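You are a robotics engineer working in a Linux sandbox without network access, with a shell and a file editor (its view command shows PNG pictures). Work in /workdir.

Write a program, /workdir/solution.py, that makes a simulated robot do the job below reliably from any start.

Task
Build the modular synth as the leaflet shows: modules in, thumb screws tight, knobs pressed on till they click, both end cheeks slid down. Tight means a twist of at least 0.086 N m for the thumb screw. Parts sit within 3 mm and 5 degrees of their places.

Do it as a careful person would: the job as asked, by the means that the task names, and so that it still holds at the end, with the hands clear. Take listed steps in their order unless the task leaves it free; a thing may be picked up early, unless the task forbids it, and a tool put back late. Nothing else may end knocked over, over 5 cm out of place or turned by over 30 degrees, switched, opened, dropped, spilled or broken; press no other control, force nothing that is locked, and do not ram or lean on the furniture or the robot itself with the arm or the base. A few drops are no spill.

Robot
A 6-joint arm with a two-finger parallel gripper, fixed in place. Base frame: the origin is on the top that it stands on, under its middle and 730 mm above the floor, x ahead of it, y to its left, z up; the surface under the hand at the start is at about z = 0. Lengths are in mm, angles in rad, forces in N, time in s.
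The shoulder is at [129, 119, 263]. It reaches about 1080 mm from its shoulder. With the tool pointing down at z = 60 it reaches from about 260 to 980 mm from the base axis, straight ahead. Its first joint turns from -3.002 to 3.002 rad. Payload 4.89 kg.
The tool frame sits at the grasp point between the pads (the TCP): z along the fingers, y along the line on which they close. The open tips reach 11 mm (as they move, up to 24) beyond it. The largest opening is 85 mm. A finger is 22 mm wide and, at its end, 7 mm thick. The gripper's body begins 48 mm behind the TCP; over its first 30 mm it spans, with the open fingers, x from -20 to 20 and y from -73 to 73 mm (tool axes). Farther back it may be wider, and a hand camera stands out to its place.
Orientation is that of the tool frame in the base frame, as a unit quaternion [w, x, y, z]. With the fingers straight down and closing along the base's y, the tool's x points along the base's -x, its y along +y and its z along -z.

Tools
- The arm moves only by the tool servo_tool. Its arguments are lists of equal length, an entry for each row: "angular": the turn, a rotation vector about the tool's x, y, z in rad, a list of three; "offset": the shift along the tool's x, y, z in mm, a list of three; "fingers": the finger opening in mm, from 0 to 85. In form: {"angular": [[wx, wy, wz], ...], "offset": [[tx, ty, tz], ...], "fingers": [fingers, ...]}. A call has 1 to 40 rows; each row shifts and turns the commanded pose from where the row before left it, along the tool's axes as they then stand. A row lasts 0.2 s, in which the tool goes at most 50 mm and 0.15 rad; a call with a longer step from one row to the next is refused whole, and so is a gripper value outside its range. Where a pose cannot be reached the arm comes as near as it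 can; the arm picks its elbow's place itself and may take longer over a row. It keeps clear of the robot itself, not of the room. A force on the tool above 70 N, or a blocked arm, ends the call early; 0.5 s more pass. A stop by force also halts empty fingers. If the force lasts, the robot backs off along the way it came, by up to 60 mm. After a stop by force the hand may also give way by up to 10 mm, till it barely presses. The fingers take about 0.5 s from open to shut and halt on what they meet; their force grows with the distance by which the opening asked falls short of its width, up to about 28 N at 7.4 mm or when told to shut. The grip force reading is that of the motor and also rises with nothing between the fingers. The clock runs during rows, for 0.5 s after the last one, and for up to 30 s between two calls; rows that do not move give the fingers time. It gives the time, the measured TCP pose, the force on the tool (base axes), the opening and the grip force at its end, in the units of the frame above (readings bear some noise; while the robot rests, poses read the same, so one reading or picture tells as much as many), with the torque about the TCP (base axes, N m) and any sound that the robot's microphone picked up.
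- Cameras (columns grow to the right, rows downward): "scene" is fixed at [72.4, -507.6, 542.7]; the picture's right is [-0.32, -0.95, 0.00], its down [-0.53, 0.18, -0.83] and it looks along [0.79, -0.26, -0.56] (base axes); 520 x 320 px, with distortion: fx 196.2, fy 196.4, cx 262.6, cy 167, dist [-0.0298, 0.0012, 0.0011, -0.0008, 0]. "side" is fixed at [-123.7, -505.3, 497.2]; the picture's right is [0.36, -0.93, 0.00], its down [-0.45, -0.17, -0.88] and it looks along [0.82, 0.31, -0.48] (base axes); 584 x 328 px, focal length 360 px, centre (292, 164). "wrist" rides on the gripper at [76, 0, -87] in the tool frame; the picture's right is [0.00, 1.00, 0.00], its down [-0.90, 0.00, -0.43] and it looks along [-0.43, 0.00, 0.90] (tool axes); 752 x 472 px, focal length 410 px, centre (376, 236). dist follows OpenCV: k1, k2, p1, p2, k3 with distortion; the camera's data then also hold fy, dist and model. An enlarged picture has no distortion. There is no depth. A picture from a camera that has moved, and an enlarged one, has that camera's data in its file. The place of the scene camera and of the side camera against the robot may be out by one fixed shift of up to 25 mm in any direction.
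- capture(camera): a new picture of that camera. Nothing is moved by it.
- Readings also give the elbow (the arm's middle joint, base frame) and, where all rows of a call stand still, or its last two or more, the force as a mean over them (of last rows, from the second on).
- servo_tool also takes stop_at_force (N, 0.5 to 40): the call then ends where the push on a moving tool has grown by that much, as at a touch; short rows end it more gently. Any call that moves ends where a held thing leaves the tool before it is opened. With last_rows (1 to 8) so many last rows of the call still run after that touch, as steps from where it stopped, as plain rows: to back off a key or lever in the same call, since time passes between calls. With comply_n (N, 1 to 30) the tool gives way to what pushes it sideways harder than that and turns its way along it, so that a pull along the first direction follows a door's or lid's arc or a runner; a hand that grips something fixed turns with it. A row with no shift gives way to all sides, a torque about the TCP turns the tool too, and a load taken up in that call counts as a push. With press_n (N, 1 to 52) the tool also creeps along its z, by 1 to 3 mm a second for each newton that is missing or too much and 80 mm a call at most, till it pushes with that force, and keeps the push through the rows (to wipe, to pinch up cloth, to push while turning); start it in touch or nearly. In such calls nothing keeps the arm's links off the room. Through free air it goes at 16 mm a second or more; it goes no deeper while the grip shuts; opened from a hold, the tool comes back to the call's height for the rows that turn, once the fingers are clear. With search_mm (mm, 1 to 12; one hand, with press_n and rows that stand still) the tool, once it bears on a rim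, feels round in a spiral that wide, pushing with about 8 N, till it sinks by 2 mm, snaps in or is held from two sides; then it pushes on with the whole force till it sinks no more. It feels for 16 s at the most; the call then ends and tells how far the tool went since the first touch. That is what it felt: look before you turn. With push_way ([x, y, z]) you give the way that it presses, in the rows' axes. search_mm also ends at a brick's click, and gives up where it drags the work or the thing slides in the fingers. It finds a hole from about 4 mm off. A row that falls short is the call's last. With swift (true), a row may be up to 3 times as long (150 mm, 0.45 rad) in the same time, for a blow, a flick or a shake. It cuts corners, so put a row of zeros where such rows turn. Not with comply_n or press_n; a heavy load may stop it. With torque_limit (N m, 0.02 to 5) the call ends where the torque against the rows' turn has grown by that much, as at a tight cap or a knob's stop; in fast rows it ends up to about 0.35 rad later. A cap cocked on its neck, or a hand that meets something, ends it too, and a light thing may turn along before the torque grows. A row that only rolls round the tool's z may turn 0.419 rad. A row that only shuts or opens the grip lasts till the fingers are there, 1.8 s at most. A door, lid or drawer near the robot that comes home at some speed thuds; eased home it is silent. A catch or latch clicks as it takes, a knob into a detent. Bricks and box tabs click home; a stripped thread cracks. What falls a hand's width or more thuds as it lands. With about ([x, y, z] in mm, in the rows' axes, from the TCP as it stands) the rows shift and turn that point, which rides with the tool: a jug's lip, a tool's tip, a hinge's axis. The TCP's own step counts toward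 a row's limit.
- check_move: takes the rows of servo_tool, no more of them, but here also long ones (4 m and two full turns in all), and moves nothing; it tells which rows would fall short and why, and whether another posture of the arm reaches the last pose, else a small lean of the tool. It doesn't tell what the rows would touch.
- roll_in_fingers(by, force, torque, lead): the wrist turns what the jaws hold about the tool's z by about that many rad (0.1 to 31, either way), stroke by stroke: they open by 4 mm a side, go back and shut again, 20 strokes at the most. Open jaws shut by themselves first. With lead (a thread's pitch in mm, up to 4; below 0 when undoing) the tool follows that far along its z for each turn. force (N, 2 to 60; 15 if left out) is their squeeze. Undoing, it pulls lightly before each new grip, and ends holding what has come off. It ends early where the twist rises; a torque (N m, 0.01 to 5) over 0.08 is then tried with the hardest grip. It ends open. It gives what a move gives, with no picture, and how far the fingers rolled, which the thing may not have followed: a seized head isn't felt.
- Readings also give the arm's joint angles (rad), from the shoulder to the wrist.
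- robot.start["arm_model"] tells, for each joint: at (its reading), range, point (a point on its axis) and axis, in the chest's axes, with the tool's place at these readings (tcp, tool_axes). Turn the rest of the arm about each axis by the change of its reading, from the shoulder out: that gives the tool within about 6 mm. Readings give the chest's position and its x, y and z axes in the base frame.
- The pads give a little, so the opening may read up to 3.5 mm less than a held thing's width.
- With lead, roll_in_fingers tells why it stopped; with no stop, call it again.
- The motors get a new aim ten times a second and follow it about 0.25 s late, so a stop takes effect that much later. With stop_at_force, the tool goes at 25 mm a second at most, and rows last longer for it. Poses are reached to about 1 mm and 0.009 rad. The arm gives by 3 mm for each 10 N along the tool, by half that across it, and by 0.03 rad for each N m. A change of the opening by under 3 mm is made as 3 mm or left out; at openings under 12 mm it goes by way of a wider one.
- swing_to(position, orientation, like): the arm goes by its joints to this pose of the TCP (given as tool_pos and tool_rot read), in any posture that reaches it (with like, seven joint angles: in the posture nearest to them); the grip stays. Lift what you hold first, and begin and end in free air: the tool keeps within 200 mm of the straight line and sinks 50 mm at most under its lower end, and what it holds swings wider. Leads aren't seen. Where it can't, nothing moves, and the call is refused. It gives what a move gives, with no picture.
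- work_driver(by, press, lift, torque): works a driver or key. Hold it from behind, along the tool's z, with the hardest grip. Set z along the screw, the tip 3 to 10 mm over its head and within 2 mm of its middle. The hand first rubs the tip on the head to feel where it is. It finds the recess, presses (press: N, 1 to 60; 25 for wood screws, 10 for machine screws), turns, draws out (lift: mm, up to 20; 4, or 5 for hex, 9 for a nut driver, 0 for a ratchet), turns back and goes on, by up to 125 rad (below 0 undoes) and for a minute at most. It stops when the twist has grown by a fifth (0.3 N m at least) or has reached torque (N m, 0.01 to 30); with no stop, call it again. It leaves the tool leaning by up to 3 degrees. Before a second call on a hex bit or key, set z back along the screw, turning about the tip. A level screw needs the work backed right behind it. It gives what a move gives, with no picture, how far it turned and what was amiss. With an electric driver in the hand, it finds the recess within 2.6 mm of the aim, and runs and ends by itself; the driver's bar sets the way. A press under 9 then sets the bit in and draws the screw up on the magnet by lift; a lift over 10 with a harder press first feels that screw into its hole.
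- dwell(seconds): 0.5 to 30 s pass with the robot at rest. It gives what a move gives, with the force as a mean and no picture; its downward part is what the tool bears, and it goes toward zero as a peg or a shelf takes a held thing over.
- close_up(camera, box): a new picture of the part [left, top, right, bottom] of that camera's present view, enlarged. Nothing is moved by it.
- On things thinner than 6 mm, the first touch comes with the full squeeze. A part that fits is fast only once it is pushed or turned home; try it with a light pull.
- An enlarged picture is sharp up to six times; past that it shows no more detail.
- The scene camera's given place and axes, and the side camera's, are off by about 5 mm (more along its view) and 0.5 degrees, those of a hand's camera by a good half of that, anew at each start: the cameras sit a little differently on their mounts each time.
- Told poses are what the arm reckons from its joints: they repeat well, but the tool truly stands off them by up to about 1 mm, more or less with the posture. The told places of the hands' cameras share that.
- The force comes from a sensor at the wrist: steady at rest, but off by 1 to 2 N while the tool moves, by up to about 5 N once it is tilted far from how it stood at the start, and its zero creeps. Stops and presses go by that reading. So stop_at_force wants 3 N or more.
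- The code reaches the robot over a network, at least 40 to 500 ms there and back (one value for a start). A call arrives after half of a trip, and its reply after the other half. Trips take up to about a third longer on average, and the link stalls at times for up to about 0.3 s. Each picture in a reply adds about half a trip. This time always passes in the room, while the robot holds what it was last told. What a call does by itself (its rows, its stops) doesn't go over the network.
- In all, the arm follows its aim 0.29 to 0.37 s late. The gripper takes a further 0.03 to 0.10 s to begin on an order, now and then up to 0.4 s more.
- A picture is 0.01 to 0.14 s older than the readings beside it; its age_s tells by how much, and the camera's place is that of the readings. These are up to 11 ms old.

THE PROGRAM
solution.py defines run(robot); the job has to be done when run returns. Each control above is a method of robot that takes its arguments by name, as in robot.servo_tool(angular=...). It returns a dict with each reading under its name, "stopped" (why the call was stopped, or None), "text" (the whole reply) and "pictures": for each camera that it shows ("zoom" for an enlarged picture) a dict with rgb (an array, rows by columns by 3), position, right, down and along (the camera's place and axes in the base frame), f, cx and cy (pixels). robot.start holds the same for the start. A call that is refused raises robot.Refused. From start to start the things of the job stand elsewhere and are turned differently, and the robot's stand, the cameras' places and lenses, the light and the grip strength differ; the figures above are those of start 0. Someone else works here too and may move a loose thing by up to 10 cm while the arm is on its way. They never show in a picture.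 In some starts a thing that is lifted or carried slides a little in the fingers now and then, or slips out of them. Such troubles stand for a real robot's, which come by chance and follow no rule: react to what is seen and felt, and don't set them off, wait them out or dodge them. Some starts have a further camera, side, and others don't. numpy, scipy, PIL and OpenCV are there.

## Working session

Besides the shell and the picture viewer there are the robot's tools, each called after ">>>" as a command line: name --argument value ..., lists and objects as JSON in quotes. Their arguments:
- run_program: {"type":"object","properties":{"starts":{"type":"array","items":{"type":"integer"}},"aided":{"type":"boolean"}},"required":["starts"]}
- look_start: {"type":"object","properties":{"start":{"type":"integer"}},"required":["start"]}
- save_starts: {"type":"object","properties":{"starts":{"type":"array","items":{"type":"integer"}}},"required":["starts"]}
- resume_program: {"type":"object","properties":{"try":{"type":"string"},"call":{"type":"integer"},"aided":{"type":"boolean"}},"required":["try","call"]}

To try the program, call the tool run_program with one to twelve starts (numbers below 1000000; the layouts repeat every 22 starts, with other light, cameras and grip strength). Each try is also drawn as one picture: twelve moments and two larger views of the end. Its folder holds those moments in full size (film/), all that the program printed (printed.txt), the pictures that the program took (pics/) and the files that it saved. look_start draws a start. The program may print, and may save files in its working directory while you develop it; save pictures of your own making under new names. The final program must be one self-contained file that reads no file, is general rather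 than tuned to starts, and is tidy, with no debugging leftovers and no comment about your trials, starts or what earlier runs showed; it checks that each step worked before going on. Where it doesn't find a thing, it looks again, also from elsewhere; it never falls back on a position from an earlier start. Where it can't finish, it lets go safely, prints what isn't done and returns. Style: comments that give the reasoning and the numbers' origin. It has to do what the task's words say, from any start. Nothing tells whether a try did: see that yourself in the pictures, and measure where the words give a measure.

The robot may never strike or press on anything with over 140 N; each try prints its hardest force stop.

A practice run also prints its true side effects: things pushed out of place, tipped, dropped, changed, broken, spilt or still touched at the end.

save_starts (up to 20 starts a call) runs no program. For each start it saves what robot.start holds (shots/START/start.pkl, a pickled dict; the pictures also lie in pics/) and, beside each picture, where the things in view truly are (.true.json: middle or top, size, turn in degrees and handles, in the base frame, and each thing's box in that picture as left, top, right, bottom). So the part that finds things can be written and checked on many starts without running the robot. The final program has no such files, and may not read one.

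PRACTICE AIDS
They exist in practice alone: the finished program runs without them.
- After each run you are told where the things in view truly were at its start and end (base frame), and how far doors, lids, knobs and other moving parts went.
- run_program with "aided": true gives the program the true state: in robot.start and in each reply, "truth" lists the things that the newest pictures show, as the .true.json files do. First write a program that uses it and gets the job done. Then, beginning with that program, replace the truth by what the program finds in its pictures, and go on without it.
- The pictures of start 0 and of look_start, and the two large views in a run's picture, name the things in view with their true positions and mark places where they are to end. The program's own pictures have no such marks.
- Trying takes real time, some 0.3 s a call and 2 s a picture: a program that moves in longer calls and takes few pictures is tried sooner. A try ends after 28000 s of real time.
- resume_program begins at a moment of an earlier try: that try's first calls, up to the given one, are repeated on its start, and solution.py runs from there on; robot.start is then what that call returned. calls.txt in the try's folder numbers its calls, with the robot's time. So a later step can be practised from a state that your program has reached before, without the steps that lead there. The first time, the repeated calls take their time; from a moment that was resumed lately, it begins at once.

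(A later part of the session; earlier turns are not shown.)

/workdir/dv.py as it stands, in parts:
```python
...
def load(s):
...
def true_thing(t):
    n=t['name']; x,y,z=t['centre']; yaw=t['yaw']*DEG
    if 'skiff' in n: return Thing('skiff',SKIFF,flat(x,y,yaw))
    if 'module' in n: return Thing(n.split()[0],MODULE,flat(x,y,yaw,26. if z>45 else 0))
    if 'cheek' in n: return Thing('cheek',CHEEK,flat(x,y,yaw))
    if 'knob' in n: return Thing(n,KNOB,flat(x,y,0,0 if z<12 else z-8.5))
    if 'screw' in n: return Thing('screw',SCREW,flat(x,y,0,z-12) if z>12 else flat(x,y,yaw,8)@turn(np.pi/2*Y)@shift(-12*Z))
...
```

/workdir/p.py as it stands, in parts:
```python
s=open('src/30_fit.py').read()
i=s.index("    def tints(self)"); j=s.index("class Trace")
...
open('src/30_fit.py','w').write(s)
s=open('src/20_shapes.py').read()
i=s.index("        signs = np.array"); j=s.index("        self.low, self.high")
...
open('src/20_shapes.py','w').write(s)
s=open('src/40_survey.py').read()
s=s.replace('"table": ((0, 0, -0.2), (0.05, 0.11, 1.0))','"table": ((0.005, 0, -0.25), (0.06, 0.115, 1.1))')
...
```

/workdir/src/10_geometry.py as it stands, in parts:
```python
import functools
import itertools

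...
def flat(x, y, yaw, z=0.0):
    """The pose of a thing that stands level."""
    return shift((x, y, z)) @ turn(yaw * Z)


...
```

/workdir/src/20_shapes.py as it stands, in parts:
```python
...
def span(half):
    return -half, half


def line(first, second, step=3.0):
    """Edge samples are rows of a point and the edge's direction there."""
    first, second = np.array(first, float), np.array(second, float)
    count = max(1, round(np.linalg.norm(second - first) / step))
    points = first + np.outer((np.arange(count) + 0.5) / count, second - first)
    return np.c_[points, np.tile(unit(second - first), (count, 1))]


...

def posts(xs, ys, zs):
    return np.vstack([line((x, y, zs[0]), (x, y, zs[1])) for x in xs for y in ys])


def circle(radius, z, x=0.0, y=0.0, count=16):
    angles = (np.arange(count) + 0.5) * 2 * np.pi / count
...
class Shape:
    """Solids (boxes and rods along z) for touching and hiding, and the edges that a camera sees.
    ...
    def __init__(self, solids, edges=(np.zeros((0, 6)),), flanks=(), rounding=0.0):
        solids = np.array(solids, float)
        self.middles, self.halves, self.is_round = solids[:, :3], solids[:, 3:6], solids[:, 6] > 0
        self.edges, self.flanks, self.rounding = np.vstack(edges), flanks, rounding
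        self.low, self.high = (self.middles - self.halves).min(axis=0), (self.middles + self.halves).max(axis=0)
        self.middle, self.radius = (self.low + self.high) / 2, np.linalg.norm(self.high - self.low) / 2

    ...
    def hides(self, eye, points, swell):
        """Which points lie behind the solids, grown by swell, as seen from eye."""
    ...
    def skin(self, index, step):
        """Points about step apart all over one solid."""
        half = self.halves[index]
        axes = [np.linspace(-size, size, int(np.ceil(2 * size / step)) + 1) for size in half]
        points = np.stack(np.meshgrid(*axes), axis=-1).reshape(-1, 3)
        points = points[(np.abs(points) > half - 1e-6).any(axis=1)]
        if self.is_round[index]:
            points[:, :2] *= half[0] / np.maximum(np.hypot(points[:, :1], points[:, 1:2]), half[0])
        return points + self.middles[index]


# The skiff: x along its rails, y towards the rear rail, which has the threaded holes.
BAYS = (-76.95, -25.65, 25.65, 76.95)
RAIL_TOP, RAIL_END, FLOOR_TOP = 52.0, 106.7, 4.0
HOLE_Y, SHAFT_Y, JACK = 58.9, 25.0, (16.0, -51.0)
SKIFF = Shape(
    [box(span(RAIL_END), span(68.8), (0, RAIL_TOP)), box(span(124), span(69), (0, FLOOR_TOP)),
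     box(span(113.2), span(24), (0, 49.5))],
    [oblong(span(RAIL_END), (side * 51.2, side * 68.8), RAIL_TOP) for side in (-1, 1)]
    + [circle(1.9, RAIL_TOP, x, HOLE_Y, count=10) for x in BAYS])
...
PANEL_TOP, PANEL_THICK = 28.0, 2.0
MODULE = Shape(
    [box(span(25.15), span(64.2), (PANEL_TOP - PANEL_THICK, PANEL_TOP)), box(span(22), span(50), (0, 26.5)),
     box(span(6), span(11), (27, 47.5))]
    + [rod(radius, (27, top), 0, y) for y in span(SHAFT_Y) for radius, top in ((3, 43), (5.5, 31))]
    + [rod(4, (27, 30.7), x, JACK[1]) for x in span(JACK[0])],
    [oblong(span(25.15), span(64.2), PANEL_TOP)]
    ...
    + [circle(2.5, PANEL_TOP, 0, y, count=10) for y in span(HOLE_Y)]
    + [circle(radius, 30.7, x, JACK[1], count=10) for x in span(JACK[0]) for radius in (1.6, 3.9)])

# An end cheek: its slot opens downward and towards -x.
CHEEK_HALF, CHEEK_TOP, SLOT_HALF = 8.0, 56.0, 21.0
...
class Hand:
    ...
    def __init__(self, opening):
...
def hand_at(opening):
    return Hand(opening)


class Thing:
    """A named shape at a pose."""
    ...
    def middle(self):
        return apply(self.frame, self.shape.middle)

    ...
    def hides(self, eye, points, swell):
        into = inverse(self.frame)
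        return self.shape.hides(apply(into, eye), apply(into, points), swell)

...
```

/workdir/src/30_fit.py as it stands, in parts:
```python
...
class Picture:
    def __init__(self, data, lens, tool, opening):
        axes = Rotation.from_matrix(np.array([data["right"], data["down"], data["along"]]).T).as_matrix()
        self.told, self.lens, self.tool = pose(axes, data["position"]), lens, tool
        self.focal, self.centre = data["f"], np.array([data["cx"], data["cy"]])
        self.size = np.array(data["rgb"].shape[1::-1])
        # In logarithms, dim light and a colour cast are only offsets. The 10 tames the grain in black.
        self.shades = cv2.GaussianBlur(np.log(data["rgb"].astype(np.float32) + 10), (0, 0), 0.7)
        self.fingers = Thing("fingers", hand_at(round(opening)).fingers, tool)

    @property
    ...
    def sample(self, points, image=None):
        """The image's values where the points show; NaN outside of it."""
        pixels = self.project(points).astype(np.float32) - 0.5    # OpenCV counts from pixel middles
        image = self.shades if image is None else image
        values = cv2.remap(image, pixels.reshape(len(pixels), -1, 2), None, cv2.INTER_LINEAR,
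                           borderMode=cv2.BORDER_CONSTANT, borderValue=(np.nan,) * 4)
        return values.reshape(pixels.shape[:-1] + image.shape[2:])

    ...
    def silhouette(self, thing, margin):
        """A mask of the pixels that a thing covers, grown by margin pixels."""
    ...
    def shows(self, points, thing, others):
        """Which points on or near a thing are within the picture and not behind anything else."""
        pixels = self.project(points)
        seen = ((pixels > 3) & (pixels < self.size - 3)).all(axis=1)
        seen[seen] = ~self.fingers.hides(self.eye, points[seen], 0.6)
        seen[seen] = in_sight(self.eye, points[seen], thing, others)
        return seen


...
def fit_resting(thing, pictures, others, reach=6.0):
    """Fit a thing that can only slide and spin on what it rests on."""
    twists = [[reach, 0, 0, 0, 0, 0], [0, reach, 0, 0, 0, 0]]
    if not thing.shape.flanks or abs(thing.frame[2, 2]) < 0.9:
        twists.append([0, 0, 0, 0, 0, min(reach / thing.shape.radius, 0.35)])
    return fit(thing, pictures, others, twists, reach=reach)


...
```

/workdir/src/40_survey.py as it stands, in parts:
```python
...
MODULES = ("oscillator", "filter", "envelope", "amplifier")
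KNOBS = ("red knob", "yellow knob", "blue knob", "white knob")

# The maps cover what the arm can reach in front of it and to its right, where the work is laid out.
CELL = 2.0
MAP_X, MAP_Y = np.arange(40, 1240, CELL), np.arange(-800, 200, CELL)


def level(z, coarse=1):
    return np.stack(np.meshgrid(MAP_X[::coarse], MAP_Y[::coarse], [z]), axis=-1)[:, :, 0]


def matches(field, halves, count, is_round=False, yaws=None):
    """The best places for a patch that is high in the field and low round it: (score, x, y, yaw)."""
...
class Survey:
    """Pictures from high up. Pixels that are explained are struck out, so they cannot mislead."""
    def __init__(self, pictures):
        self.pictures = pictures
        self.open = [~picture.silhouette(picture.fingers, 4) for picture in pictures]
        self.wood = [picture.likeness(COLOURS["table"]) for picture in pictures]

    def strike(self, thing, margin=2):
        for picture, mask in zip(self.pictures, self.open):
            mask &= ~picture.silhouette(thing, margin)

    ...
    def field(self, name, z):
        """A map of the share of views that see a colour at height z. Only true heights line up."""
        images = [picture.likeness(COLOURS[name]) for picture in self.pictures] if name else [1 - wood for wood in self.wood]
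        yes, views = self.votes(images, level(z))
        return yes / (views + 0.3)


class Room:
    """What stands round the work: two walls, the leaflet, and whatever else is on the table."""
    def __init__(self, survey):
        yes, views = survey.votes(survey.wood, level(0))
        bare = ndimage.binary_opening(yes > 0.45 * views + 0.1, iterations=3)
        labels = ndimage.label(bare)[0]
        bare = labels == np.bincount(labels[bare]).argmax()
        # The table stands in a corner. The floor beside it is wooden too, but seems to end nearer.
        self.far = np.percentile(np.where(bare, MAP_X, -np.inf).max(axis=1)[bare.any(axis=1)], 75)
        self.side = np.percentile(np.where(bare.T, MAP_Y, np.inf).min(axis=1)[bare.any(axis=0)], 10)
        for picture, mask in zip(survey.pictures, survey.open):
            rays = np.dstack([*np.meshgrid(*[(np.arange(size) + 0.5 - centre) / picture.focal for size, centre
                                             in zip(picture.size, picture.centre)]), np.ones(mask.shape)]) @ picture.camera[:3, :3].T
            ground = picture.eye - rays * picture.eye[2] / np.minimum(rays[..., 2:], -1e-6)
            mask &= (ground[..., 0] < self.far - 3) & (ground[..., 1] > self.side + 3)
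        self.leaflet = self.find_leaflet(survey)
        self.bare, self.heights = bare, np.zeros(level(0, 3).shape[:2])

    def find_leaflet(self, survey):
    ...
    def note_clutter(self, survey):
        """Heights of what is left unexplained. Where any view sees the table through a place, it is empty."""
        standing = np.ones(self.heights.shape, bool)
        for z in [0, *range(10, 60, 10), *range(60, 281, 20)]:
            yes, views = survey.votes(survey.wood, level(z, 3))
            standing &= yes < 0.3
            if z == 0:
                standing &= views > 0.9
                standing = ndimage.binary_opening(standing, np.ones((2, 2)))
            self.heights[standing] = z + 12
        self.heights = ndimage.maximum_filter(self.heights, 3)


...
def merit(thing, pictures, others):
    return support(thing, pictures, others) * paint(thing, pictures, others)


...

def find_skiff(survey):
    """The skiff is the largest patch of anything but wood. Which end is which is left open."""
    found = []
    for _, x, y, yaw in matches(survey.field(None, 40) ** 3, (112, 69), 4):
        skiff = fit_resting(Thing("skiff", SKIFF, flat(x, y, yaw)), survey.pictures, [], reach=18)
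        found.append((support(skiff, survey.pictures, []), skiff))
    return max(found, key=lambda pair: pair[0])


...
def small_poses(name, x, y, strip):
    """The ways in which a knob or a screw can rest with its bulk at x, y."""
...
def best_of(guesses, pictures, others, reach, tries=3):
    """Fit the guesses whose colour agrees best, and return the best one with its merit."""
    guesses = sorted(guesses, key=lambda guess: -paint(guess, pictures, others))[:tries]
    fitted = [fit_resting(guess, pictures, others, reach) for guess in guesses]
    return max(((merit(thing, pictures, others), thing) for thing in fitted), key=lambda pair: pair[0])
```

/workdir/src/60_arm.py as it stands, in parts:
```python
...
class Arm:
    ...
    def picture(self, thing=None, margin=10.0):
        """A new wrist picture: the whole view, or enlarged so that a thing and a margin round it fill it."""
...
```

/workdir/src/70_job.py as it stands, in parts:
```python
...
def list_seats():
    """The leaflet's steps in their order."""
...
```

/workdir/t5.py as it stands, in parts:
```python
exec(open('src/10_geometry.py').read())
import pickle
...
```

```bash
cd /workdir && cat dv.py t3.py dev_collect.py base.py && ls runs data && ls runs/020 2>/dev/null | head
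```

```text
import glob,pickle,time,sys
exec(''.join(open(f).read() for f in sorted(glob.glob('/workdir/src/*.py'))))
np.set_printoptions(precision=2,suppress=True,linewidth=200)
def load(s):
    m,tr,log=pickle.load(open(f'/workdir/data/log{s}.pkl','rb')); mount=Lens(); seen=[]
    for l in log:
        if l['name'][0]!='g':
            l['P']=Picture(l['pic'],mount,l['tool'],l['w']); l['P'].rgb=l['pic']['rgb']
    for l in log[:8]:
        for t in l['truth']:
            if true_thing(t) and not any(t['name']==o['name'] and t['centre']==o['centre'] for o in seen): seen.append(t)
    return mount,log,seen
def true_thing(t):
    n=t['name']; x,y,z=t['centre']; yaw=t['yaw']*DEG
    if 'skiff' in n: return Thing('skiff',SKIFF,flat(x,y,yaw))
    if 'module' in n: return Thing(n.split()[0],MODULE,flat(x,y,yaw,26. if z>45 else 0))
    if 'cheek' in n: return Thing('cheek',CHEEK,flat(x,y,yaw))
    if 'knob' in n: return Thing(n,KNOB,flat(x,y,0,0 if z<12 else z-8.5))
    if 'screw' in n: return Thing('screw',SCREW,flat(x,y,0,z-12) if z>12 else flat(x,y,yaw,8)@turn(np.pi/2*Y)@shift(-12*Z))
def overlay(P,things,others=(),k=2,crop=True):
    im=cv2.resize(P.rgb[...,::-1].copy(),None,fx=k,fy=k,interpolation=cv2.INTER_CUBIC); allp=[]
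    for th in things:
        tr=Trace(th,P,others,1.)
        if not len(tr.points): continue
        pl,w=tr.nearest(np.zeros(len(tr.points)),2*tr.noise)
        for p,ww in zip(P.project(tr.points)-.5,w):
            q=(p+.5)*k-.5; allp.append(q); cv2.circle(im,(int(q[0]*16),int(q[1]*16)),20,(0,255,0) if ww>.4 else (255,0,255),-1,cv2.LINE_AA,4)
    if crop and allp:
        a=np.maximum(np.min(allp,0)-25,0).astype(int); b=(np.max(allp,0)+25).astype(int); im=im[a[1]:b[1],a[0]:b[0]]
    return im
def sheet(ims,n,w,h,out='/workdir/v/a.png'):
    M=np.zeros((h*((len(ims)+n-1)//n),w*n,3),np.uint8)
    for i,im in enumerate(ims):
        s=min(w/im.shape[1],h/im.shape[0]); im=cv2.resize(im,(max(1,int(im.shape[1]*s)),max(1,int(im.shape[0]*s))),interpolation=cv2.INTER_AREA)
        M[i//n*h:i//n*h+im.shape[0],i%n*w:i%n*w+im.shape[1]]=im
    cv2.imwrite(out,M)
def err(m): return np.r_[m.error[:3,3],Rotation.from_matrix(m.error[:3,:3]).as_rotvec()/DEG]
from dv import *
cal=pickle.load(open('data/cal.pkl','rb')); ims=[]
for s in map(int,sys.argv[1:]):
    lens,log,seen=load(s); P=[l['P'] for l in log[:8]]; T=[true_thing(t) for t in seen]
    g=level(0,5)[40:85,25:85]; lens.table=np.nanmedian(np.vstack([p.sample(g,p.tints).reshape(-1,3) for p in P]),0)
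    t0=time.time(); S=Survey(P); R=Room(S); m,sk=find_skiff(S)
    def rep(m,th):
        tt=[t for t in T if t.shape is th.shape]+[Thing('',SKIFF,flat(0,0,0))]; t=min(tt,key=lambda t:np.linalg.norm(t.middle-th.middle)); d=np.linalg.norm(t.middle-th.middle)
        a=np.linalg.norm(turn_between(t.frame,th.frame))/DEG if not th.shape.flanks else np.arccos(np.clip(t.frame[:3,2]@th.frame[:3,2],-1,1))/DEG
        print(f'{th.name[:3]} {m:.2f}'+(f'/{d:.0f}'+(f'/{a:.0f}d' if a>4 else '') if d<25 else '?'),end=' ')
    print(s,end=': '); h=hole_depth(sk,P)-hole_depth(turned_round(sk),P); sk=sk if h>0 else turned_round(sk); rep(m,sk); print(f'h{abs(h):.2f}',end=' ')
    lens.error=cal[s][0]; S=Survey(P); R=Room(S); sk=fit_resting(sk,P,[]); S.strike(sk); O=[R.leaflet,sk]
    for n,sh,z,hv in [(n,MODULE,28,(25,64)) for n in MODULES]+[('cheek',CHEEK,35,(8,69))]*2+[('strip',STRIP,18,(100,18))]:
        m,th=best_of([Thing(n,sh,flat(*c[1:])) for c in matches(S.field(n,z)**2,hv,2)],P,O,12)
        l=lead_over(th,turned_round(th),P,O); th=th if l>0 else turned_round(th); rep(m,th); print(f'({abs(l):.0f})',end=' ')
        if n!='strip': S.strike(th,3)
        O.append(th)
    strip=O[-1]; print(); print('   ',end='')
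    for ns,k in ((('screw','yellow knob'),7),(('red knob',),3),(('blue knob',),3),(('white knob',),4)):
        for sc,x,y,_ in matches(S.field(ns[0],9),(8,8),k,True):
            if sc>.2: rep(*max([best_of(small_poses(n,x,y,strip),P,O,4) for n in ns],key=lambda p:p[0]))
    print(round(time.time()-t0,1))
import pickle
CAMERA=shift((76.3,0,-87))
STATIONS=[(250,-130,480,.2),(430,-130,480,.2),(610,-130,480,.2),(790,-100,410,-.1),(750,-400,410,-.1),(600,-400,480,.2),(420,-400,480,.2),(240,-400,480,.2)]
class A:
    def __init__(s,robot): s.r=robot; s.last=robot.start; s.K=Kinematics(robot.start); s.w=85.; s.log=[]
    @property
    def tool(s):
        w,x,y,z=s.last['tool_rot']; return pose(Rotation.from_quat([x,y,z,w]).as_matrix(),s.last['tool_pos'])
    def go(s,T):
        q0=np.delete(s.last['joint angles'],2); q1=s.K.solve(T)
        if q1 is None: print('no ik',T[:3,3]); return False
        n=1
        while True:
            P=[s.tool]+[s.K.chain(q0+(q1-q0)*i/n)[0] for i in range(1,n+1)]
            if all(distance(a,b)<48 and np.linalg.norm(turn_between(a,b))<.145 for a,b in zip(P,P[1:])): break
            n+=1
        P+=[P[-1]]*2
        for i in range(0,len(P)-1,40):
            Q=P[i:i+41]
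            s.last=s.r.servo_tool(angular=[turn_between(a,b).tolist() for a,b in zip(Q,Q[1:])],offset=[(inverse(a)@b)[:3,3].tolist() for a,b in zip(Q,Q[1:])],fingers=[s.w]*(len(Q)-1))
        if distance(s.tool,T)>4: print('short',T[:3,3],s.last['text'][-200:])
        return True
    def cap(s,name,cam='wrist',box=None):
        r=s.r.capture(camera=cam) if box is None else s.r.close_up(camera=cam,box=box)
        s.log.append(dict(name=name,pic=list(r['pictures'].values())[0],truth=r.get('truth'),tool=s.tool,w=s.last['gripper_width']))
        return s.log[-1]['pic']
def run(robot):
    a=A(robot)
    a.go(shift([0,0,390-a.tool[2,3]])@a.tool)
    for i,(x,y,z,p) in enumerate(STATIONS):
        a.go(shift([x,y,z])@downward(0,p)@inverse(CAMERA)); a.cap(f's{i}')
    sk=[t for t in robot.start['truth'] if 'skiff' in t['name']][0]; P=np.array(sk['centre'][:2]+[52.])
    a.go(shift([P[0],P[1],350])@downward(0))
    for i,(yaw,pitch,d) in enumerate([(-2.2,0.1,280),(-0.9,-0.45,300),(-0.2,0.45,400),(0.9,0,240),(2.2,0.1,280)]):
        ang=np.arctan2(P[1],P[0]-60)-0.25+yaw; al=0.4445+np.arctan2(170-236,410)
        if a.go(shift(P)@downward(ang,pitch)@shift(-d*np.array([-np.sin(al),0,np.cos(al)]))@inverse(CAMERA)): a.cap(f'c{i}',box=[141,22,611,317])
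    seen=[]
    for l in a.log[:8]:
        for t in l['truth']:
            if 'skiff' not in t['name'] and not any(t['name']==o['name'] and t['centre']==o['centre'] for o in seen): seen.append(t)
    rng=np.random.default_rng(int(P[0])); a.w=36.
    for k,t in enumerate(sorted(seen,key=lambda t:t['centre'][0])):
        C=np.array(t['centre'],float); rad=np.arctan2(C[1],C[0]-60); small='knob' in t['name'] or 'screw' in t['name']
        if C[0]<330: rad=-1.6
        for yaw,pitch in [(rng.uniform(-.7,.7),-0.6 if 'screw' in t['name'] and C[0]>480 and C[1]>-380 else 0),(0,-.3),(0,-.6),(0,-.8)]:
            T=shift(C)@downward(rad+yaw,pitch)@shift((0,0,-115 if small else -150))
            if a.K.solve(T) is not None: break
        else: continue
        up=shift([min(T[0,3],800),max(T[1,3],-330),260])@pose(T[:3,:3])
        if C[1]<-380: a.go(up)
        a.go(T); cam=T@CAMERA; q=apply(inverse(cam),C); al=0.4445
        v=236+410*(-q[0]*np.cos(al)-q[2]*np.sin(al))/(-q[0]*np.sin(al)+q[2]*np.cos(al)); z=4 if small else 1.6
        v=np.clip(v,236/z,472-236/z)
        a.cap(f'p{k} '+t['name'],box=[int(376-376/z),int(v-236/z),int(376+376/z),int(v+236/z)]); a.log[-1]['thing']=t
        if C[1]<-380: a.go(up)
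    pickle.dump((robot.start['arm_model'],robot.start['truth'],a.log),open('log.pkl','wb'))
import numpy as np, cv2, pickle, time
from scipy.spatial.transform import Rotation as Rot
def rot_of(r):
    w,x,y,z=r['tool_rot']; return Rot.from_quat([x,y,z,w]).as_matrix()
def quat_of(R):
    x,y,z,w=Rot.from_matrix(R).as_quat(); return [float(w),float(x),float(y),float(z)]
def Rz(a): return Rot.from_rotvec([0,0,a]).as_matrix()
def down(yaw=0.0,pitch=0.0):
    return Rz(yaw)@np.diag([-1.,1,-1])@Rot.from_rotvec([0,pitch,0]).as_matrix()
class Arm:
    def __init__(s,robot):
        s.r=robot; s.last=robot.start; s.w=85.; s.n=0
    @property
    def p(s): return np.array(s.last['tool_pos'],float)
    @property
    def R(s): return rot_of(s.last)
    def rows(s,p,R,w=None,step=45.,astep=0.14):
        p0,R0=s.p,s.R
        if w is not None: s.w=w
        rv=Rot.from_matrix(R0.T@R).as_rotvec(); d=np.array(p,float)-p0
        n=int(max(1,np.ceil(np.linalg.norm(d)/step),np.ceil(np.linalg.norm(rv)/astep)))
        A=[];O=[]
        for i in range(n):
            Ri=R0@Rot.from_rotvec(rv*i/n).as_matrix()
            A.append((rv/n).tolist());O.append((Ri.T@d/n).tolist())
        return dict(angular=A,offset=O,fingers=[float(s.w)]*n)
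    def go(s,p,R,w=None,step=45.,astep=0.14,**k):
        rows=s.rows(p,R,w,step,astep)
        s.last=s.r.servo_tool(**rows,**k)
        if s.last['stopped'] or np.linalg.norm(s.p-p)>3: print('go',np.round(p,1),'->',s.last['tool_pos'],s.last['stopped'])
        return s.last
    def cap(s,name,cam='wrist',box=None):
        r=s.r.capture(camera=cam) if box is None else s.r.close_up(camera=cam,box=box)
        pic=list(r['pictures'].values())[0] if box is None else r['pictures']['zoom']
        pickle.dump(r,open(name+'.pkl','wb'))
        cv2.imwrite(name+'.png',pic['rgb'][...,::-1])
        return r
CAM=np.array([76.3,0,-87.]); CA=np.arctan2(0.43,0.9028)
def view_pose(P,d,yaw,pitch=0.,row=170):
    """tool pose so that P shows at (376,row) from distance d"""
    R=down(yaw,pitch); a=CA+np.arctan2(row-236,410.1)
    ray=np.array([-np.sin(a),0,np.cos(a)])
    return np.array(P,float)-R@(CAM+d*ray),R
def proj(pic,P):
    d=np.asarray(P,float)-pic['position']
    z=d@pic['along']; return np.stack([pic['cx']+pic['f']*(d@pic['right'])/z,pic['cy']+pic['f']*(d@pic['down'])/z],-1)
def zoombox(u,v,k):
    w,h=752/k,472/k; l=min(max(u-w/2,0),752-w); t=min(max(v-h/2,0),472-h)
    return [int(l),int(t),int(l+w),int(t+h)]
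def tipz(w): return 24-57.15*(1-np.sqrt(1-((w/2-4.9)/57.15)**2))
def brief(tag,r):
    print(tag,r['t'],r['tool_pos'],'F',r['force'],'M',r['moment'],'w',r['gripper_width'],r['grasp_force'],'|',r['stopped'],'|',[l for l in r['text'].split('\n') if l.split(':')[0] not in ('t','tool_pos','tool_rot','force','moment','gripper_width','grasp_force','joint angles','elbow','chest position','chest axes',"joints allow a turn about the tool's z of") and not l.startswith('stopped in')])
def fine(a,p,R,**k):
    a.go(p,R,**k)
    for i in range(3):
        if np.linalg.norm(a.p-p)<0.55: break
        a.go(p,R)
def still(a,w,n=3,**k):
    a.w=w; a.last=a.r.servo_tool(angular=[[0,0,0]]*n,offset=[[0,0,0]]*n,fingers=[w]*n,**k); return a.last
def truth(a,name,tag):
    r=a.cap(tag); print(tag,[(t['centre'],t['yaw'],t['tilt']) for t in r.get('truth',[]) if name in t['name']])
def frame(z,y):
    z=np.array(z,float);y=np.array(y,float); return np.array([np.cross(y,z),y,z]).T
data:
cal.pkl
log0.pkl
log1.pkl
log10.pkl
log11.pkl
log12.pkl
log2.pkl
log3.pkl
log4.pkl
log5.pkl
log6.pkl
log7.pkl
log8.pkl
log9.pkl

runs:
003_start0
004_start0
005_start0
006_start0
007_start0
008_start0
009_start0
010_start0
010_start1
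010_start2
011_start10
011_start11
011_start12
011_start3
011_start4
011_start5
011_start6
011_start7
011_start8
011_start9
```

View /workdir/start0/pics/000_wrist.png

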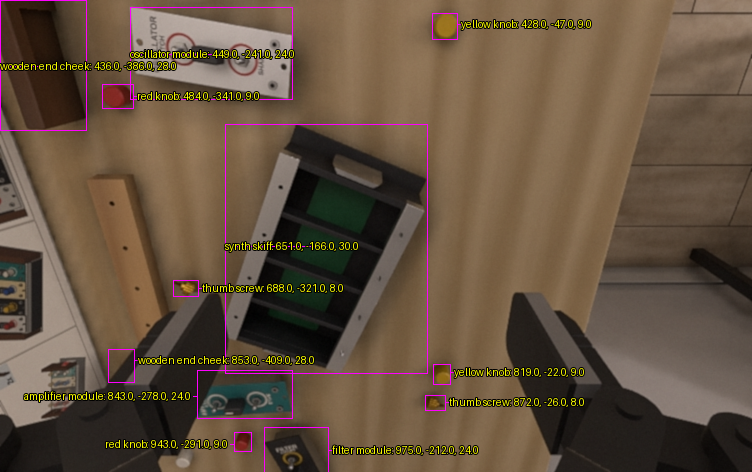

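View /workdir/start0/pics/000_side.png

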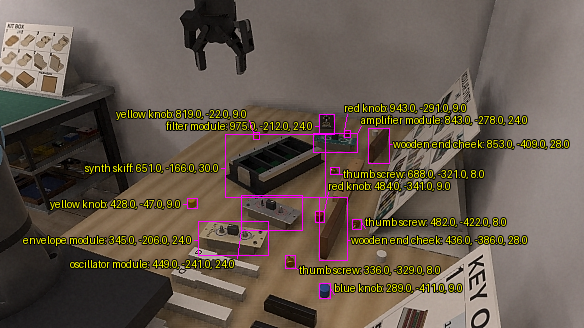

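```bash
cd /workdir && python - <<'EOF'
import re
def sub(f,a,b,n=1):
    s=open(f).read(); assert a in s,(f,a); open(f,'w').write(s.replace(a,b,n))
sub('src/10_geometry.py','import functools\n','import collections\nimport functools\nimport heapq\n')
f='src/20_shapes.py'
sub(f,'''def posts(xs, ys, zs):
    return np.vstack([line((x, y, zs[0]), (x, y, zs[1])) for x in xs for y in ys])


''','')
sub(f,'''        solids = np.array(solids, float)
''','''        self.solids = solids = np.array(solids, float)
''')
sub(f,'''        return points + self.middles[index]
''','''        return points + self.middles[index]

    @functools.cached_property
    def points(self):
        return np.vstack([self.skin(index, max(self.radius / 7, 4)) for index in range(len(self.solids))])
''')
sub(f,'''# An end cheek:''','''MODULE_SEATED = RAIL_TOP - (PANEL_TOP - PANEL_THICK)


@functools.cache
def skiff_with(modules):
    """The skiff and its first modules as one shape, for their panels hide most of its own edges."""
    offsets = [np.array([x, 0, MODULE_SEATED, 0, 0, 0, 0]) for x in BAYS[:modules]]
    return Shape(np.vstack([SKIFF.solids, *(MODULE.solids + offset for offset in offsets)]),
                 [SKIFF.edges, *(MODULE.edges + offset[:6] for offset in offsets)])


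# An end cheek:''')
sub(f,'''for x in span(JACK[0]) for radius in (1.6, 3.9)])

MODULE''','''for x in span(JACK[0]) for radius in (1.6, 3.9)])
MODULE''')
f='src/30_fit.py'
sub(f,'def __init__(self, data, lens, tool, opening):','def __init__(self, data, lens, tool, opening, carried=None):')
sub(f,'''        self.fingers = Thing("fingers", hand_at(round(opening)).fingers, tool)
''','''        # What rides with the camera and blocks its view.
        self.blinds = [Thing("fingers", hand_at(round(opening)).fingers, tool)] + [carried] * (carried is not None)
''')
sub(f,'''        seen[seen] = ~self.fingers.hides(self.eye, points[seen], 0.6)
''','''        for blind in self.blinds:
            seen[seen] = ~blind.hides(self.eye, points[seen], 0.6)
''')
f='src/40_survey.py'
sub(f,'''        self.open = [~picture.silhouette(picture.fingers, 4) for picture in pictures]
''','''        self.open = [~np.any([picture.silhouette(blind, 4) for blind in picture.blinds], axis=0) for picture in pictures]
        self.struck = []
''')
sub(f,'''    def strike(self, thing, margin=2):
''','''    def strike(self, thing, margin=2):
        self.struck.append(thing)
''')
EOF
python - <<'EOF'
import pickle,numpy as np
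s=pickle.load(open('/workdir/shots/0/start.pkl','rb'))
print(s['arm_model']['range']); print(s.keys()); print(s['text'])
EOF
sed -n 1,200p runs/009_start0/printed.txt | cut -c1-260 | tail -40
```

```text
[[-2.96706, 2.96706], [-1.65806, 1.95477], [0.0, 0.0], [0.03491, 2.86234], [-1.15192, 4.76475], [-2.96706, 2.96706], [-3.05433, 3.05433]]
dict_keys(['stopped', 'text', 't', 'tool_pos', 'tool_rot', 'force', 'moment', 'gripper_width', 'grasp_force', 'joint angles', 'elbow', 'chest position', 'chest axes', 'pictures', 'arm_model'])
t: 0.0
tool_pos: [513.3, -108.4, 311.5]
tool_rot: [0.0, -0.001, 1.0, 0.0]
force: [0.0, 0.0, 0.0]
moment: [0.0, 0.0, 0.0]
gripper_width: 85.3
grasp_force: 0.1
joint angles: [-0.527, -0.052, 0.0, 1.972, 1.92, 1.571, -0.527]
elbow: [44.1, 17.2, 687.0]
chest position: [0.1, -0.1, 263.1]
chest axes: [[1.0, 0.0, 0.0], [0.0, 1.0, 0.0], [0.0, 0.0, 1.0]]
at 66.4 [697.8, -252.4, 86.9] F [-0.2, -0.2, 0.3] M [0.02, -0.03, 0.0] w 24.4 0.1 | None | []
roll 126.8 [698.1, -251.1, 85.0] F [0.1, -0.1, 0.2] M [0.03, 0.0, 0.0] w 24.4 0.1 | None | ['mean force: [0.16, -0.38, 0.0]', 'fingers rolled: 18.5', 'strokes: 7']
[0.004, 0.999, -0.037, 0.002] [-0.569, 0.709, 0.0, 1.585, 2.3, 1.578, 2.644]
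r0 [([697.0, -252.0, 58.0], -161.0, 0), ([688.0, -321.0, 8.0], 61.0, 91), ([336.0, -329.0, 8.0], -150.0, 91), ([482.0, -422.0, 8.0], -5.0, 91)]
roll 186.3 [697.2, -251.6, 82.9] F [-0.6, -0.3, 0.0] M [0.06, -0.08, 0.01] w 24.9 0.1 | None | ['mean force: [-0.51, -0.47, -0.03]', 'fingers rolled: 15.708', 'strokes: 6']
[0.005, 0.999, -0.038, 0.0] [-0.569, 0.712, 0.0, 1.585, 2.304, 1.58, 2.649]
r1 [([697.0, -252.0, 56.0], 20.0, 0), ([688.0, -321.0, 8.0], 61.0, 91), ([336.0, -329.0, 8.0], -150.0, 91), ([482.0, -422.0, 8.0], -5.0, 91)]
roll 219.1 [697.1, -251.8, 82.6] F [-0.4, -0.7, -0.3] M [0.1, -0.07, 0.0] w 24.4 0.0 | the twist at the wrist rose to the torque asked for | ['mean force: [-0.47, -0.58, -0.1]', 'fingers rolled: 3.979', 'strokes: 4', 'stopped: the twist at the wrist rose to th
[0.005, 0.151, 0.988, -0.004] [-0.572, 0.71, 0.0, 1.592, 2.316, 1.574, -0.269]
r2 [([697.0, -252.0, 56.0], 141.0, 0), ([688.0, -321.0, 8.0], 61.0, 91), ([336.0, -329.0, 8.0], -150.0, 91), ([482.0, -422.0, 8.0], -5.0, 91)]
at 231.3 [483.6, -341.2, 28.5] F [-0.2, -0.6, 0.1] M [0.09, -0.04, 0.0] w 29.3 0.0 | None | []
grip 233.1 [483.7, -341.3, 28.8] F [-0.2, -0.8, 0.9] M [0.1, -0.03, 0.01] w 18.8 27.8 | None | ['mean force: [-0.35, -0.62, 0.52]']
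go [ 731.  -174.6   83. ] -> [730.9, -175.6, 87.0] stopped in row 22: the force on the tool changed by as much as was asked; the commanded pose now lies on the row's line, as far along as the tool got
touch 243.5 [730.9, -175.6, 87.0] F [-0.2, -0.5, 0.7] M [0.06, -0.04, 0.02] w 18.8 27.9 | stopped in row 22: the force on the tool changed by as much as was asked; the commanded pose now lies on the row's line, as far along as the tool got | []
k1 [([943.0, -291.0, 9.0], -23.0, 0), ([731.0, -175.0, 67.0], 8.0, 0)]
press 246.0 [731.0, -175.9, 86.8] F [-3.7, 0.8, 11.6] M [0.13, 0.06, 0.01] w 18.8 28.1 | None | ['mean force: [-3.23, 0.39, 9.67]']
k2 [([943.0, -291.0, 9.0], -23.0, 0), ([731.0, -175.0, 67.0], 8.0, 0)]
press 248.5 [730.3, -175.8, 82.2] F [-6.1, 1.4, 17.3] M [0.18, 0.08, 0.04] w 18.3 27.9 | None | ['mean force: [-6.05, 1.04, 16.41]', 'heard: snap']
k3 [([943.0, -291.0, 9.0], -23.0, 0), ([731.0, -175.0, 66.0], 3.0, 0)]
press 251.0 [730.5, -175.5, 78.0] F [-9.9, 3.1, 30.7] M [0.21, 0.17, 0.02] w 18.3 28.0 | None | ['mean force: [-8.66, 2.63, 26.44]']
k4 [([943.0, -291.0, 9.0], -23.0, 0), ([731.0, -175.0, 66.0], 2.0, 0)]
open 254.5 [730.5, -175.5, 78.0] F [-0.2, -1.0, 0.3] M [0.13, -0.03, 0.0] w 29.3 0.1 | None | ['mean force: [-0.16, -0.8, 0.22]']
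go [ 731.  -174.6  164. ] -> [731.2, -174.5, 150.9] None
k5 [([943.0, -291.0, 9.0], -23.0, 0), ([731.0, -175.0, 66.0], 2.0, 0)]
at 263.5 [436.8, -387.3, 64.2] F [-0.2, -1.0, 0.3] M [0.16, -0.04, 0.01] w 29.3 0.1 | None | []
grip 265.3 [436.8, -387.3, 64.1] F [-0.2, -0.9, 0.3] M [0.17, -0.04, 0.02] w 15.9 28.3 | None | ['mean force: [-0.23, -0.87, 0.29]']
cheld [([853.0, -409.0, 28.0], -99.0, 0), ([436.0, -386.0, 134.0], -91.0, 1)]
cover [([853.0, -409.0, 28.0], -99.0, 0), ([544.0, -121.0, 85.0], 157.0, 1)]
go [ 544.2 -121.    64. ] -> [544.5, -121.5, 115.8] stopped in row 5: the force on the tool changed by as much as was asked; the commanded pose now lies on the row's line, as far along as the tool got
slide 273.6 [544.5, -121.5, 115.8] F [-0.5, -0.4, 0.7] M [0.05, -0.08, 0.01] w 15.9 27.7 | stopped in row 5: the force on the tool changed by as much as was asked; the commanded pose now lies on the row's line, as far along as the tool got | []
c1 [([853.0, -409.0, 28.0], -99.0, 0), ([545.0, -122.0, 80.0], 157.0, 1)]
press 276.1 [544.6, -121.6, 115.7] F [-1.1, 0.0, 12.8] M [0.21, -0.1, 0.0] w 15.9 27.4 | None | ['mean force: [-2.22, 0.52, 12.66]']
c2 [([853.0, -409.0, 28.0], -99.0, 0), ([545.0, -122.0, 80.0], 157.0, 1)]
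open 278.2 [544.4, -121.6, 115.7] F [-0.2, -0.4, 0.3] M [0.06, -0.02, 0.01] w 26.1 0.2 | None | ['mean force: [-0.36, -0.54, 0.4]']
go [ 544.2 -121.   170. ] -> [543.8, -121.0, 165.1] None
c3 [([853.0, -409.0, 28.0], -99.0, 0), ([506.0, -89.0, 8.0], 157.0, 90)]
```

```bash
cd /workdir && python - <<'EOF'
def sub(f,a,b,n=1):
    s=open(f).read(); assert a in s,(f,a); open(f,'w').write(s.replace(a,b,n))
f='src/40_survey.py'
sub(f,'''        self.bare, self.heights = bare, np.zeros(level(0, 3).shape[:2])
''','''        self.bare, self.heights, self.explained = bare, np.zeros(level(0, 3).shape[:2]), []
''')
sub(f,'''        self.heights = ndimage.maximum_filter(self.heights, 3)
''','''        # A known thing's dark shadow is no clutter.
        self.explained = [thing for thing in survey.struck if thing.shape is not LEAFLET]
        for thing in self.explained:
            self.heights[thing.gap(level(thing.middle[2], 3).reshape(-1, 3)).reshape(standing.shape) < 10] = 0
        self.heights = ndimage.maximum_filter(self.heights, 3)

    def height(self, points):
        cells = np.rint((points[:, 1::-1] - (MAP_Y[0], MAP_X[0])) / (3 * CELL)).astype(int)
        return self.heights[tuple(np.clip(cells, 0, np.array(self.heights.shape) - 1).T)]
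''')
sub(f,'''def find_skiff(survey):
    """The skiff is the largest patch of anything but wood. Which end is which is left open."""
    found = []
    for _, x, y, yaw in matches(survey.field(None, 40) ** 3, (112, 69), 4):
        skiff = fit_resting(Thing("skiff", SKIFF, flat(x, y, yaw)), survey.pictures, [], reach=18)
''','''def find_skiff(survey, shape):
    """The skiff is the largest patch of anything but wood. Which end is which is left open."""
    found = []
    for _, x, y, yaw in matches(survey.field(None, 40) ** 3, (112, 69), 4):
        skiff = fit_resting(Thing("skiff", shape, flat(x, y, yaw)), survey.pictures, [], reach=18)
''')
open(f,'a').write('''

def find_large(survey, name, others):
    """The best match for a module, a cheek or the strip, with its merit."""
    shape, z, halves = {"cheek": (CHEEK, 35, (8, 69)), "strip": (STRIP, 18, (100, 18))}.get(name, (MODULE, 28, (25, 64)))
    guesses = [Thing(name, shape, flat(x, y, yaw)) for _, x, y, yaw in matches(survey.field(name, z) ** 2, halves, 2)]
    return best_of(guesses, survey.pictures, others, 12)


def find_small(name, x, y, strip, pictures, others):
    """The best match for a knob or a screw near x, y. Brass and yellow differ in shape alone."""
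    names = GOLDEN if name in GOLDEN else [name]
    return max((best_of(small_poses(name, x, y, strip), pictures, others, 4) for name in names), key=lambda pair: pair[0])


def find_parts(survey, wanted, others):
    """The strip, if there is one, and what may be the wanted parts, the likeliest first."""
    found = []
    for name in (name for name in wanted if name in (*MODULES, "cheek")):
        worth, part = find_large(survey, name, others + [part for _, part in found])
        if worth > FAINT:
            found.append((worth, part))
            survey.strike(part, 3)
    worth, strip = find_large(survey, "strip", others + [part for _, part in found])
    strip = strip if worth > FAINT else None
    others = others + [part for _, part in found] + [strip] * (strip is not None)
    for name, count in collections.Counter(GOLDEN[0] if name in GOLDEN else name for name in wanted).items():
        for score, x, y, _ in matches(survey.field(name, 9), (8, 8), count + 2, True) if name in ("screw", *KNOBS) else ():
            worth, part = find_small(name, x, y, strip, survey.pictures, others) if score > 0.2 else (0, None)
            if worth > FAINT:
                found.append((worth, part))
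    parts = [part for _, part in sorted(found, key=lambda pair: -pair[0])]
    for thing in parts + [strip] * (strip is not None):
        survey.strike(thing, 3)
    return strip, parts
''')
sub(f,'''KNOBS = ("red knob", "yellow knob", "blue knob", "white knob")
''','''KNOBS = ("red knob", "yellow knob", "blue knob", "white knob")
GOLDEN = ("screw", "yellow knob")

# A true part has a merit of 0.35 to 0.7. What is over FAINT is worth a closer look.
FAINT, SURE = 0.17, 0.35
''')
EOF
cat > t6.py <<'EOF'
from dv import *
cal=pickle.load(open('data/cal.pkl','rb'))
WANT=[s.name for s in list_seats()]
for s in map(int,sys.argv[1:]):
    lens,log,seen=load(s); P=[l['P'] for l in log[:8]]; T=[true_thing(t) for t in seen]
    g=level(0,5)[40:85,25:85]; lens.table=np.nanmedian(np.vstack([p.sample(g,p.tints).reshape(-1,3) for p in P]),0)
    lens.error=cal[s][0]; t0=time.time(); S=Survey(P); R=Room(S); sk=Thing('skiff',SKIFF,cal[s][1]); S.strike(sk)
    strip,parts=find_parts(S,WANT,[R.leaflet,sk]); R.note_clutter(S)
    miss=[t.name for t in T if t.name!='skiff' and not any(p.name==t.name and np.linalg.norm(p.middle-t.middle)<6 for p in parts)]
    false=[(i,p.name) for i,p in enumerate(parts) if not any(p.name==t.name and np.linalg.norm(p.middle-t.middle)<6 for t in T)]
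    print(s,len(parts),'miss',miss,'false',false,strip is not None,round(time.time()-t0))
    for th in R.explained: th.shape=None if th.name=='foot' else th.shape
    pickle.dump(dict(far=R.far,side=R.side,leaflet=R.leaflet.frame,bare=R.bare,heights=R.heights,skiff=sk.frame,strip=strip and strip.frame,parts=[(p.name,p.frame) for p in parts],true=[(t.name,t.frame) for t in T]),open(f'data/world{s}.pkl','wb'))
EOF
sed -i '/^        aside, yaw = ((0, 0), 0)/d' src/70_job.py
(python t6.py 0 1 2 3 4 5 6 & python t6.py 7 8 9 10 11 12; wait)
```

```text
7 20 miss [] false [(10, 'white knob'), (18, 'white knob'), (19, 'white knob')] True 15
8 20 miss [] false [(18, 'white knob'), (19, 'white knob')] True 15
9 20 miss [] false [(2, 'white knob'), (12, 'white knob'), (13, 'blue knob'), (18, 'white knob'), (19, 'white knob')] True 15
10 22 miss [] false [(6, 'white knob'), (10, 'white knob'), (11, 'blue knob'), (18, 'red knob'), (19, 'red knob'), (20, 'white knob'), (21, 'white knob')] True 15
11 20 miss [] false [(5, 'white knob'), (8, 'white knob'), (18, 'white knob'), (19, 'white knob')] True 15
12 20 miss [] false [(9, 'white knob'), (18, 'white knob'), (19, 'white knob')] True 14
0 20 miss ['screw'] false [(7, 'white knob'), (17, 'screw'), (18, 'white knob'), (19, 'white knob')] True 15
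1 22 miss [] false [(4, 'white knob'), (9, 'white knob'), (12, 'blue knob'), (18, 'red knob'), (19, 'white knob'), (20, 'white knob'), (21, 'red knob')] True 15
2 20 miss [] false [(4, 'white knob'), (13, 'white knob'), (18, 'white knob'), (19, 'white knob')] True 15
3 20 miss [] false [(3, 'white knob'), (9, 'white knob'), (10, 'blue knob'), (18, 'white knob'), (19, 'white knob')] True 15
4 19 miss ['screw'] false [(6, 'white knob'), (17, 'white knob'), (18, 'white knob')] True 15
5 20 miss [] false [(0, 'white knob'), (9, 'white knob'), (18, 'white knob'), (19, 'white knob')] True 14
6 20 miss [] false [(7, 'white knob'), (8, 'white knob'), (11, 'blue knob'), (18, 'white knob'), (19, 'white knob')] True 11
```

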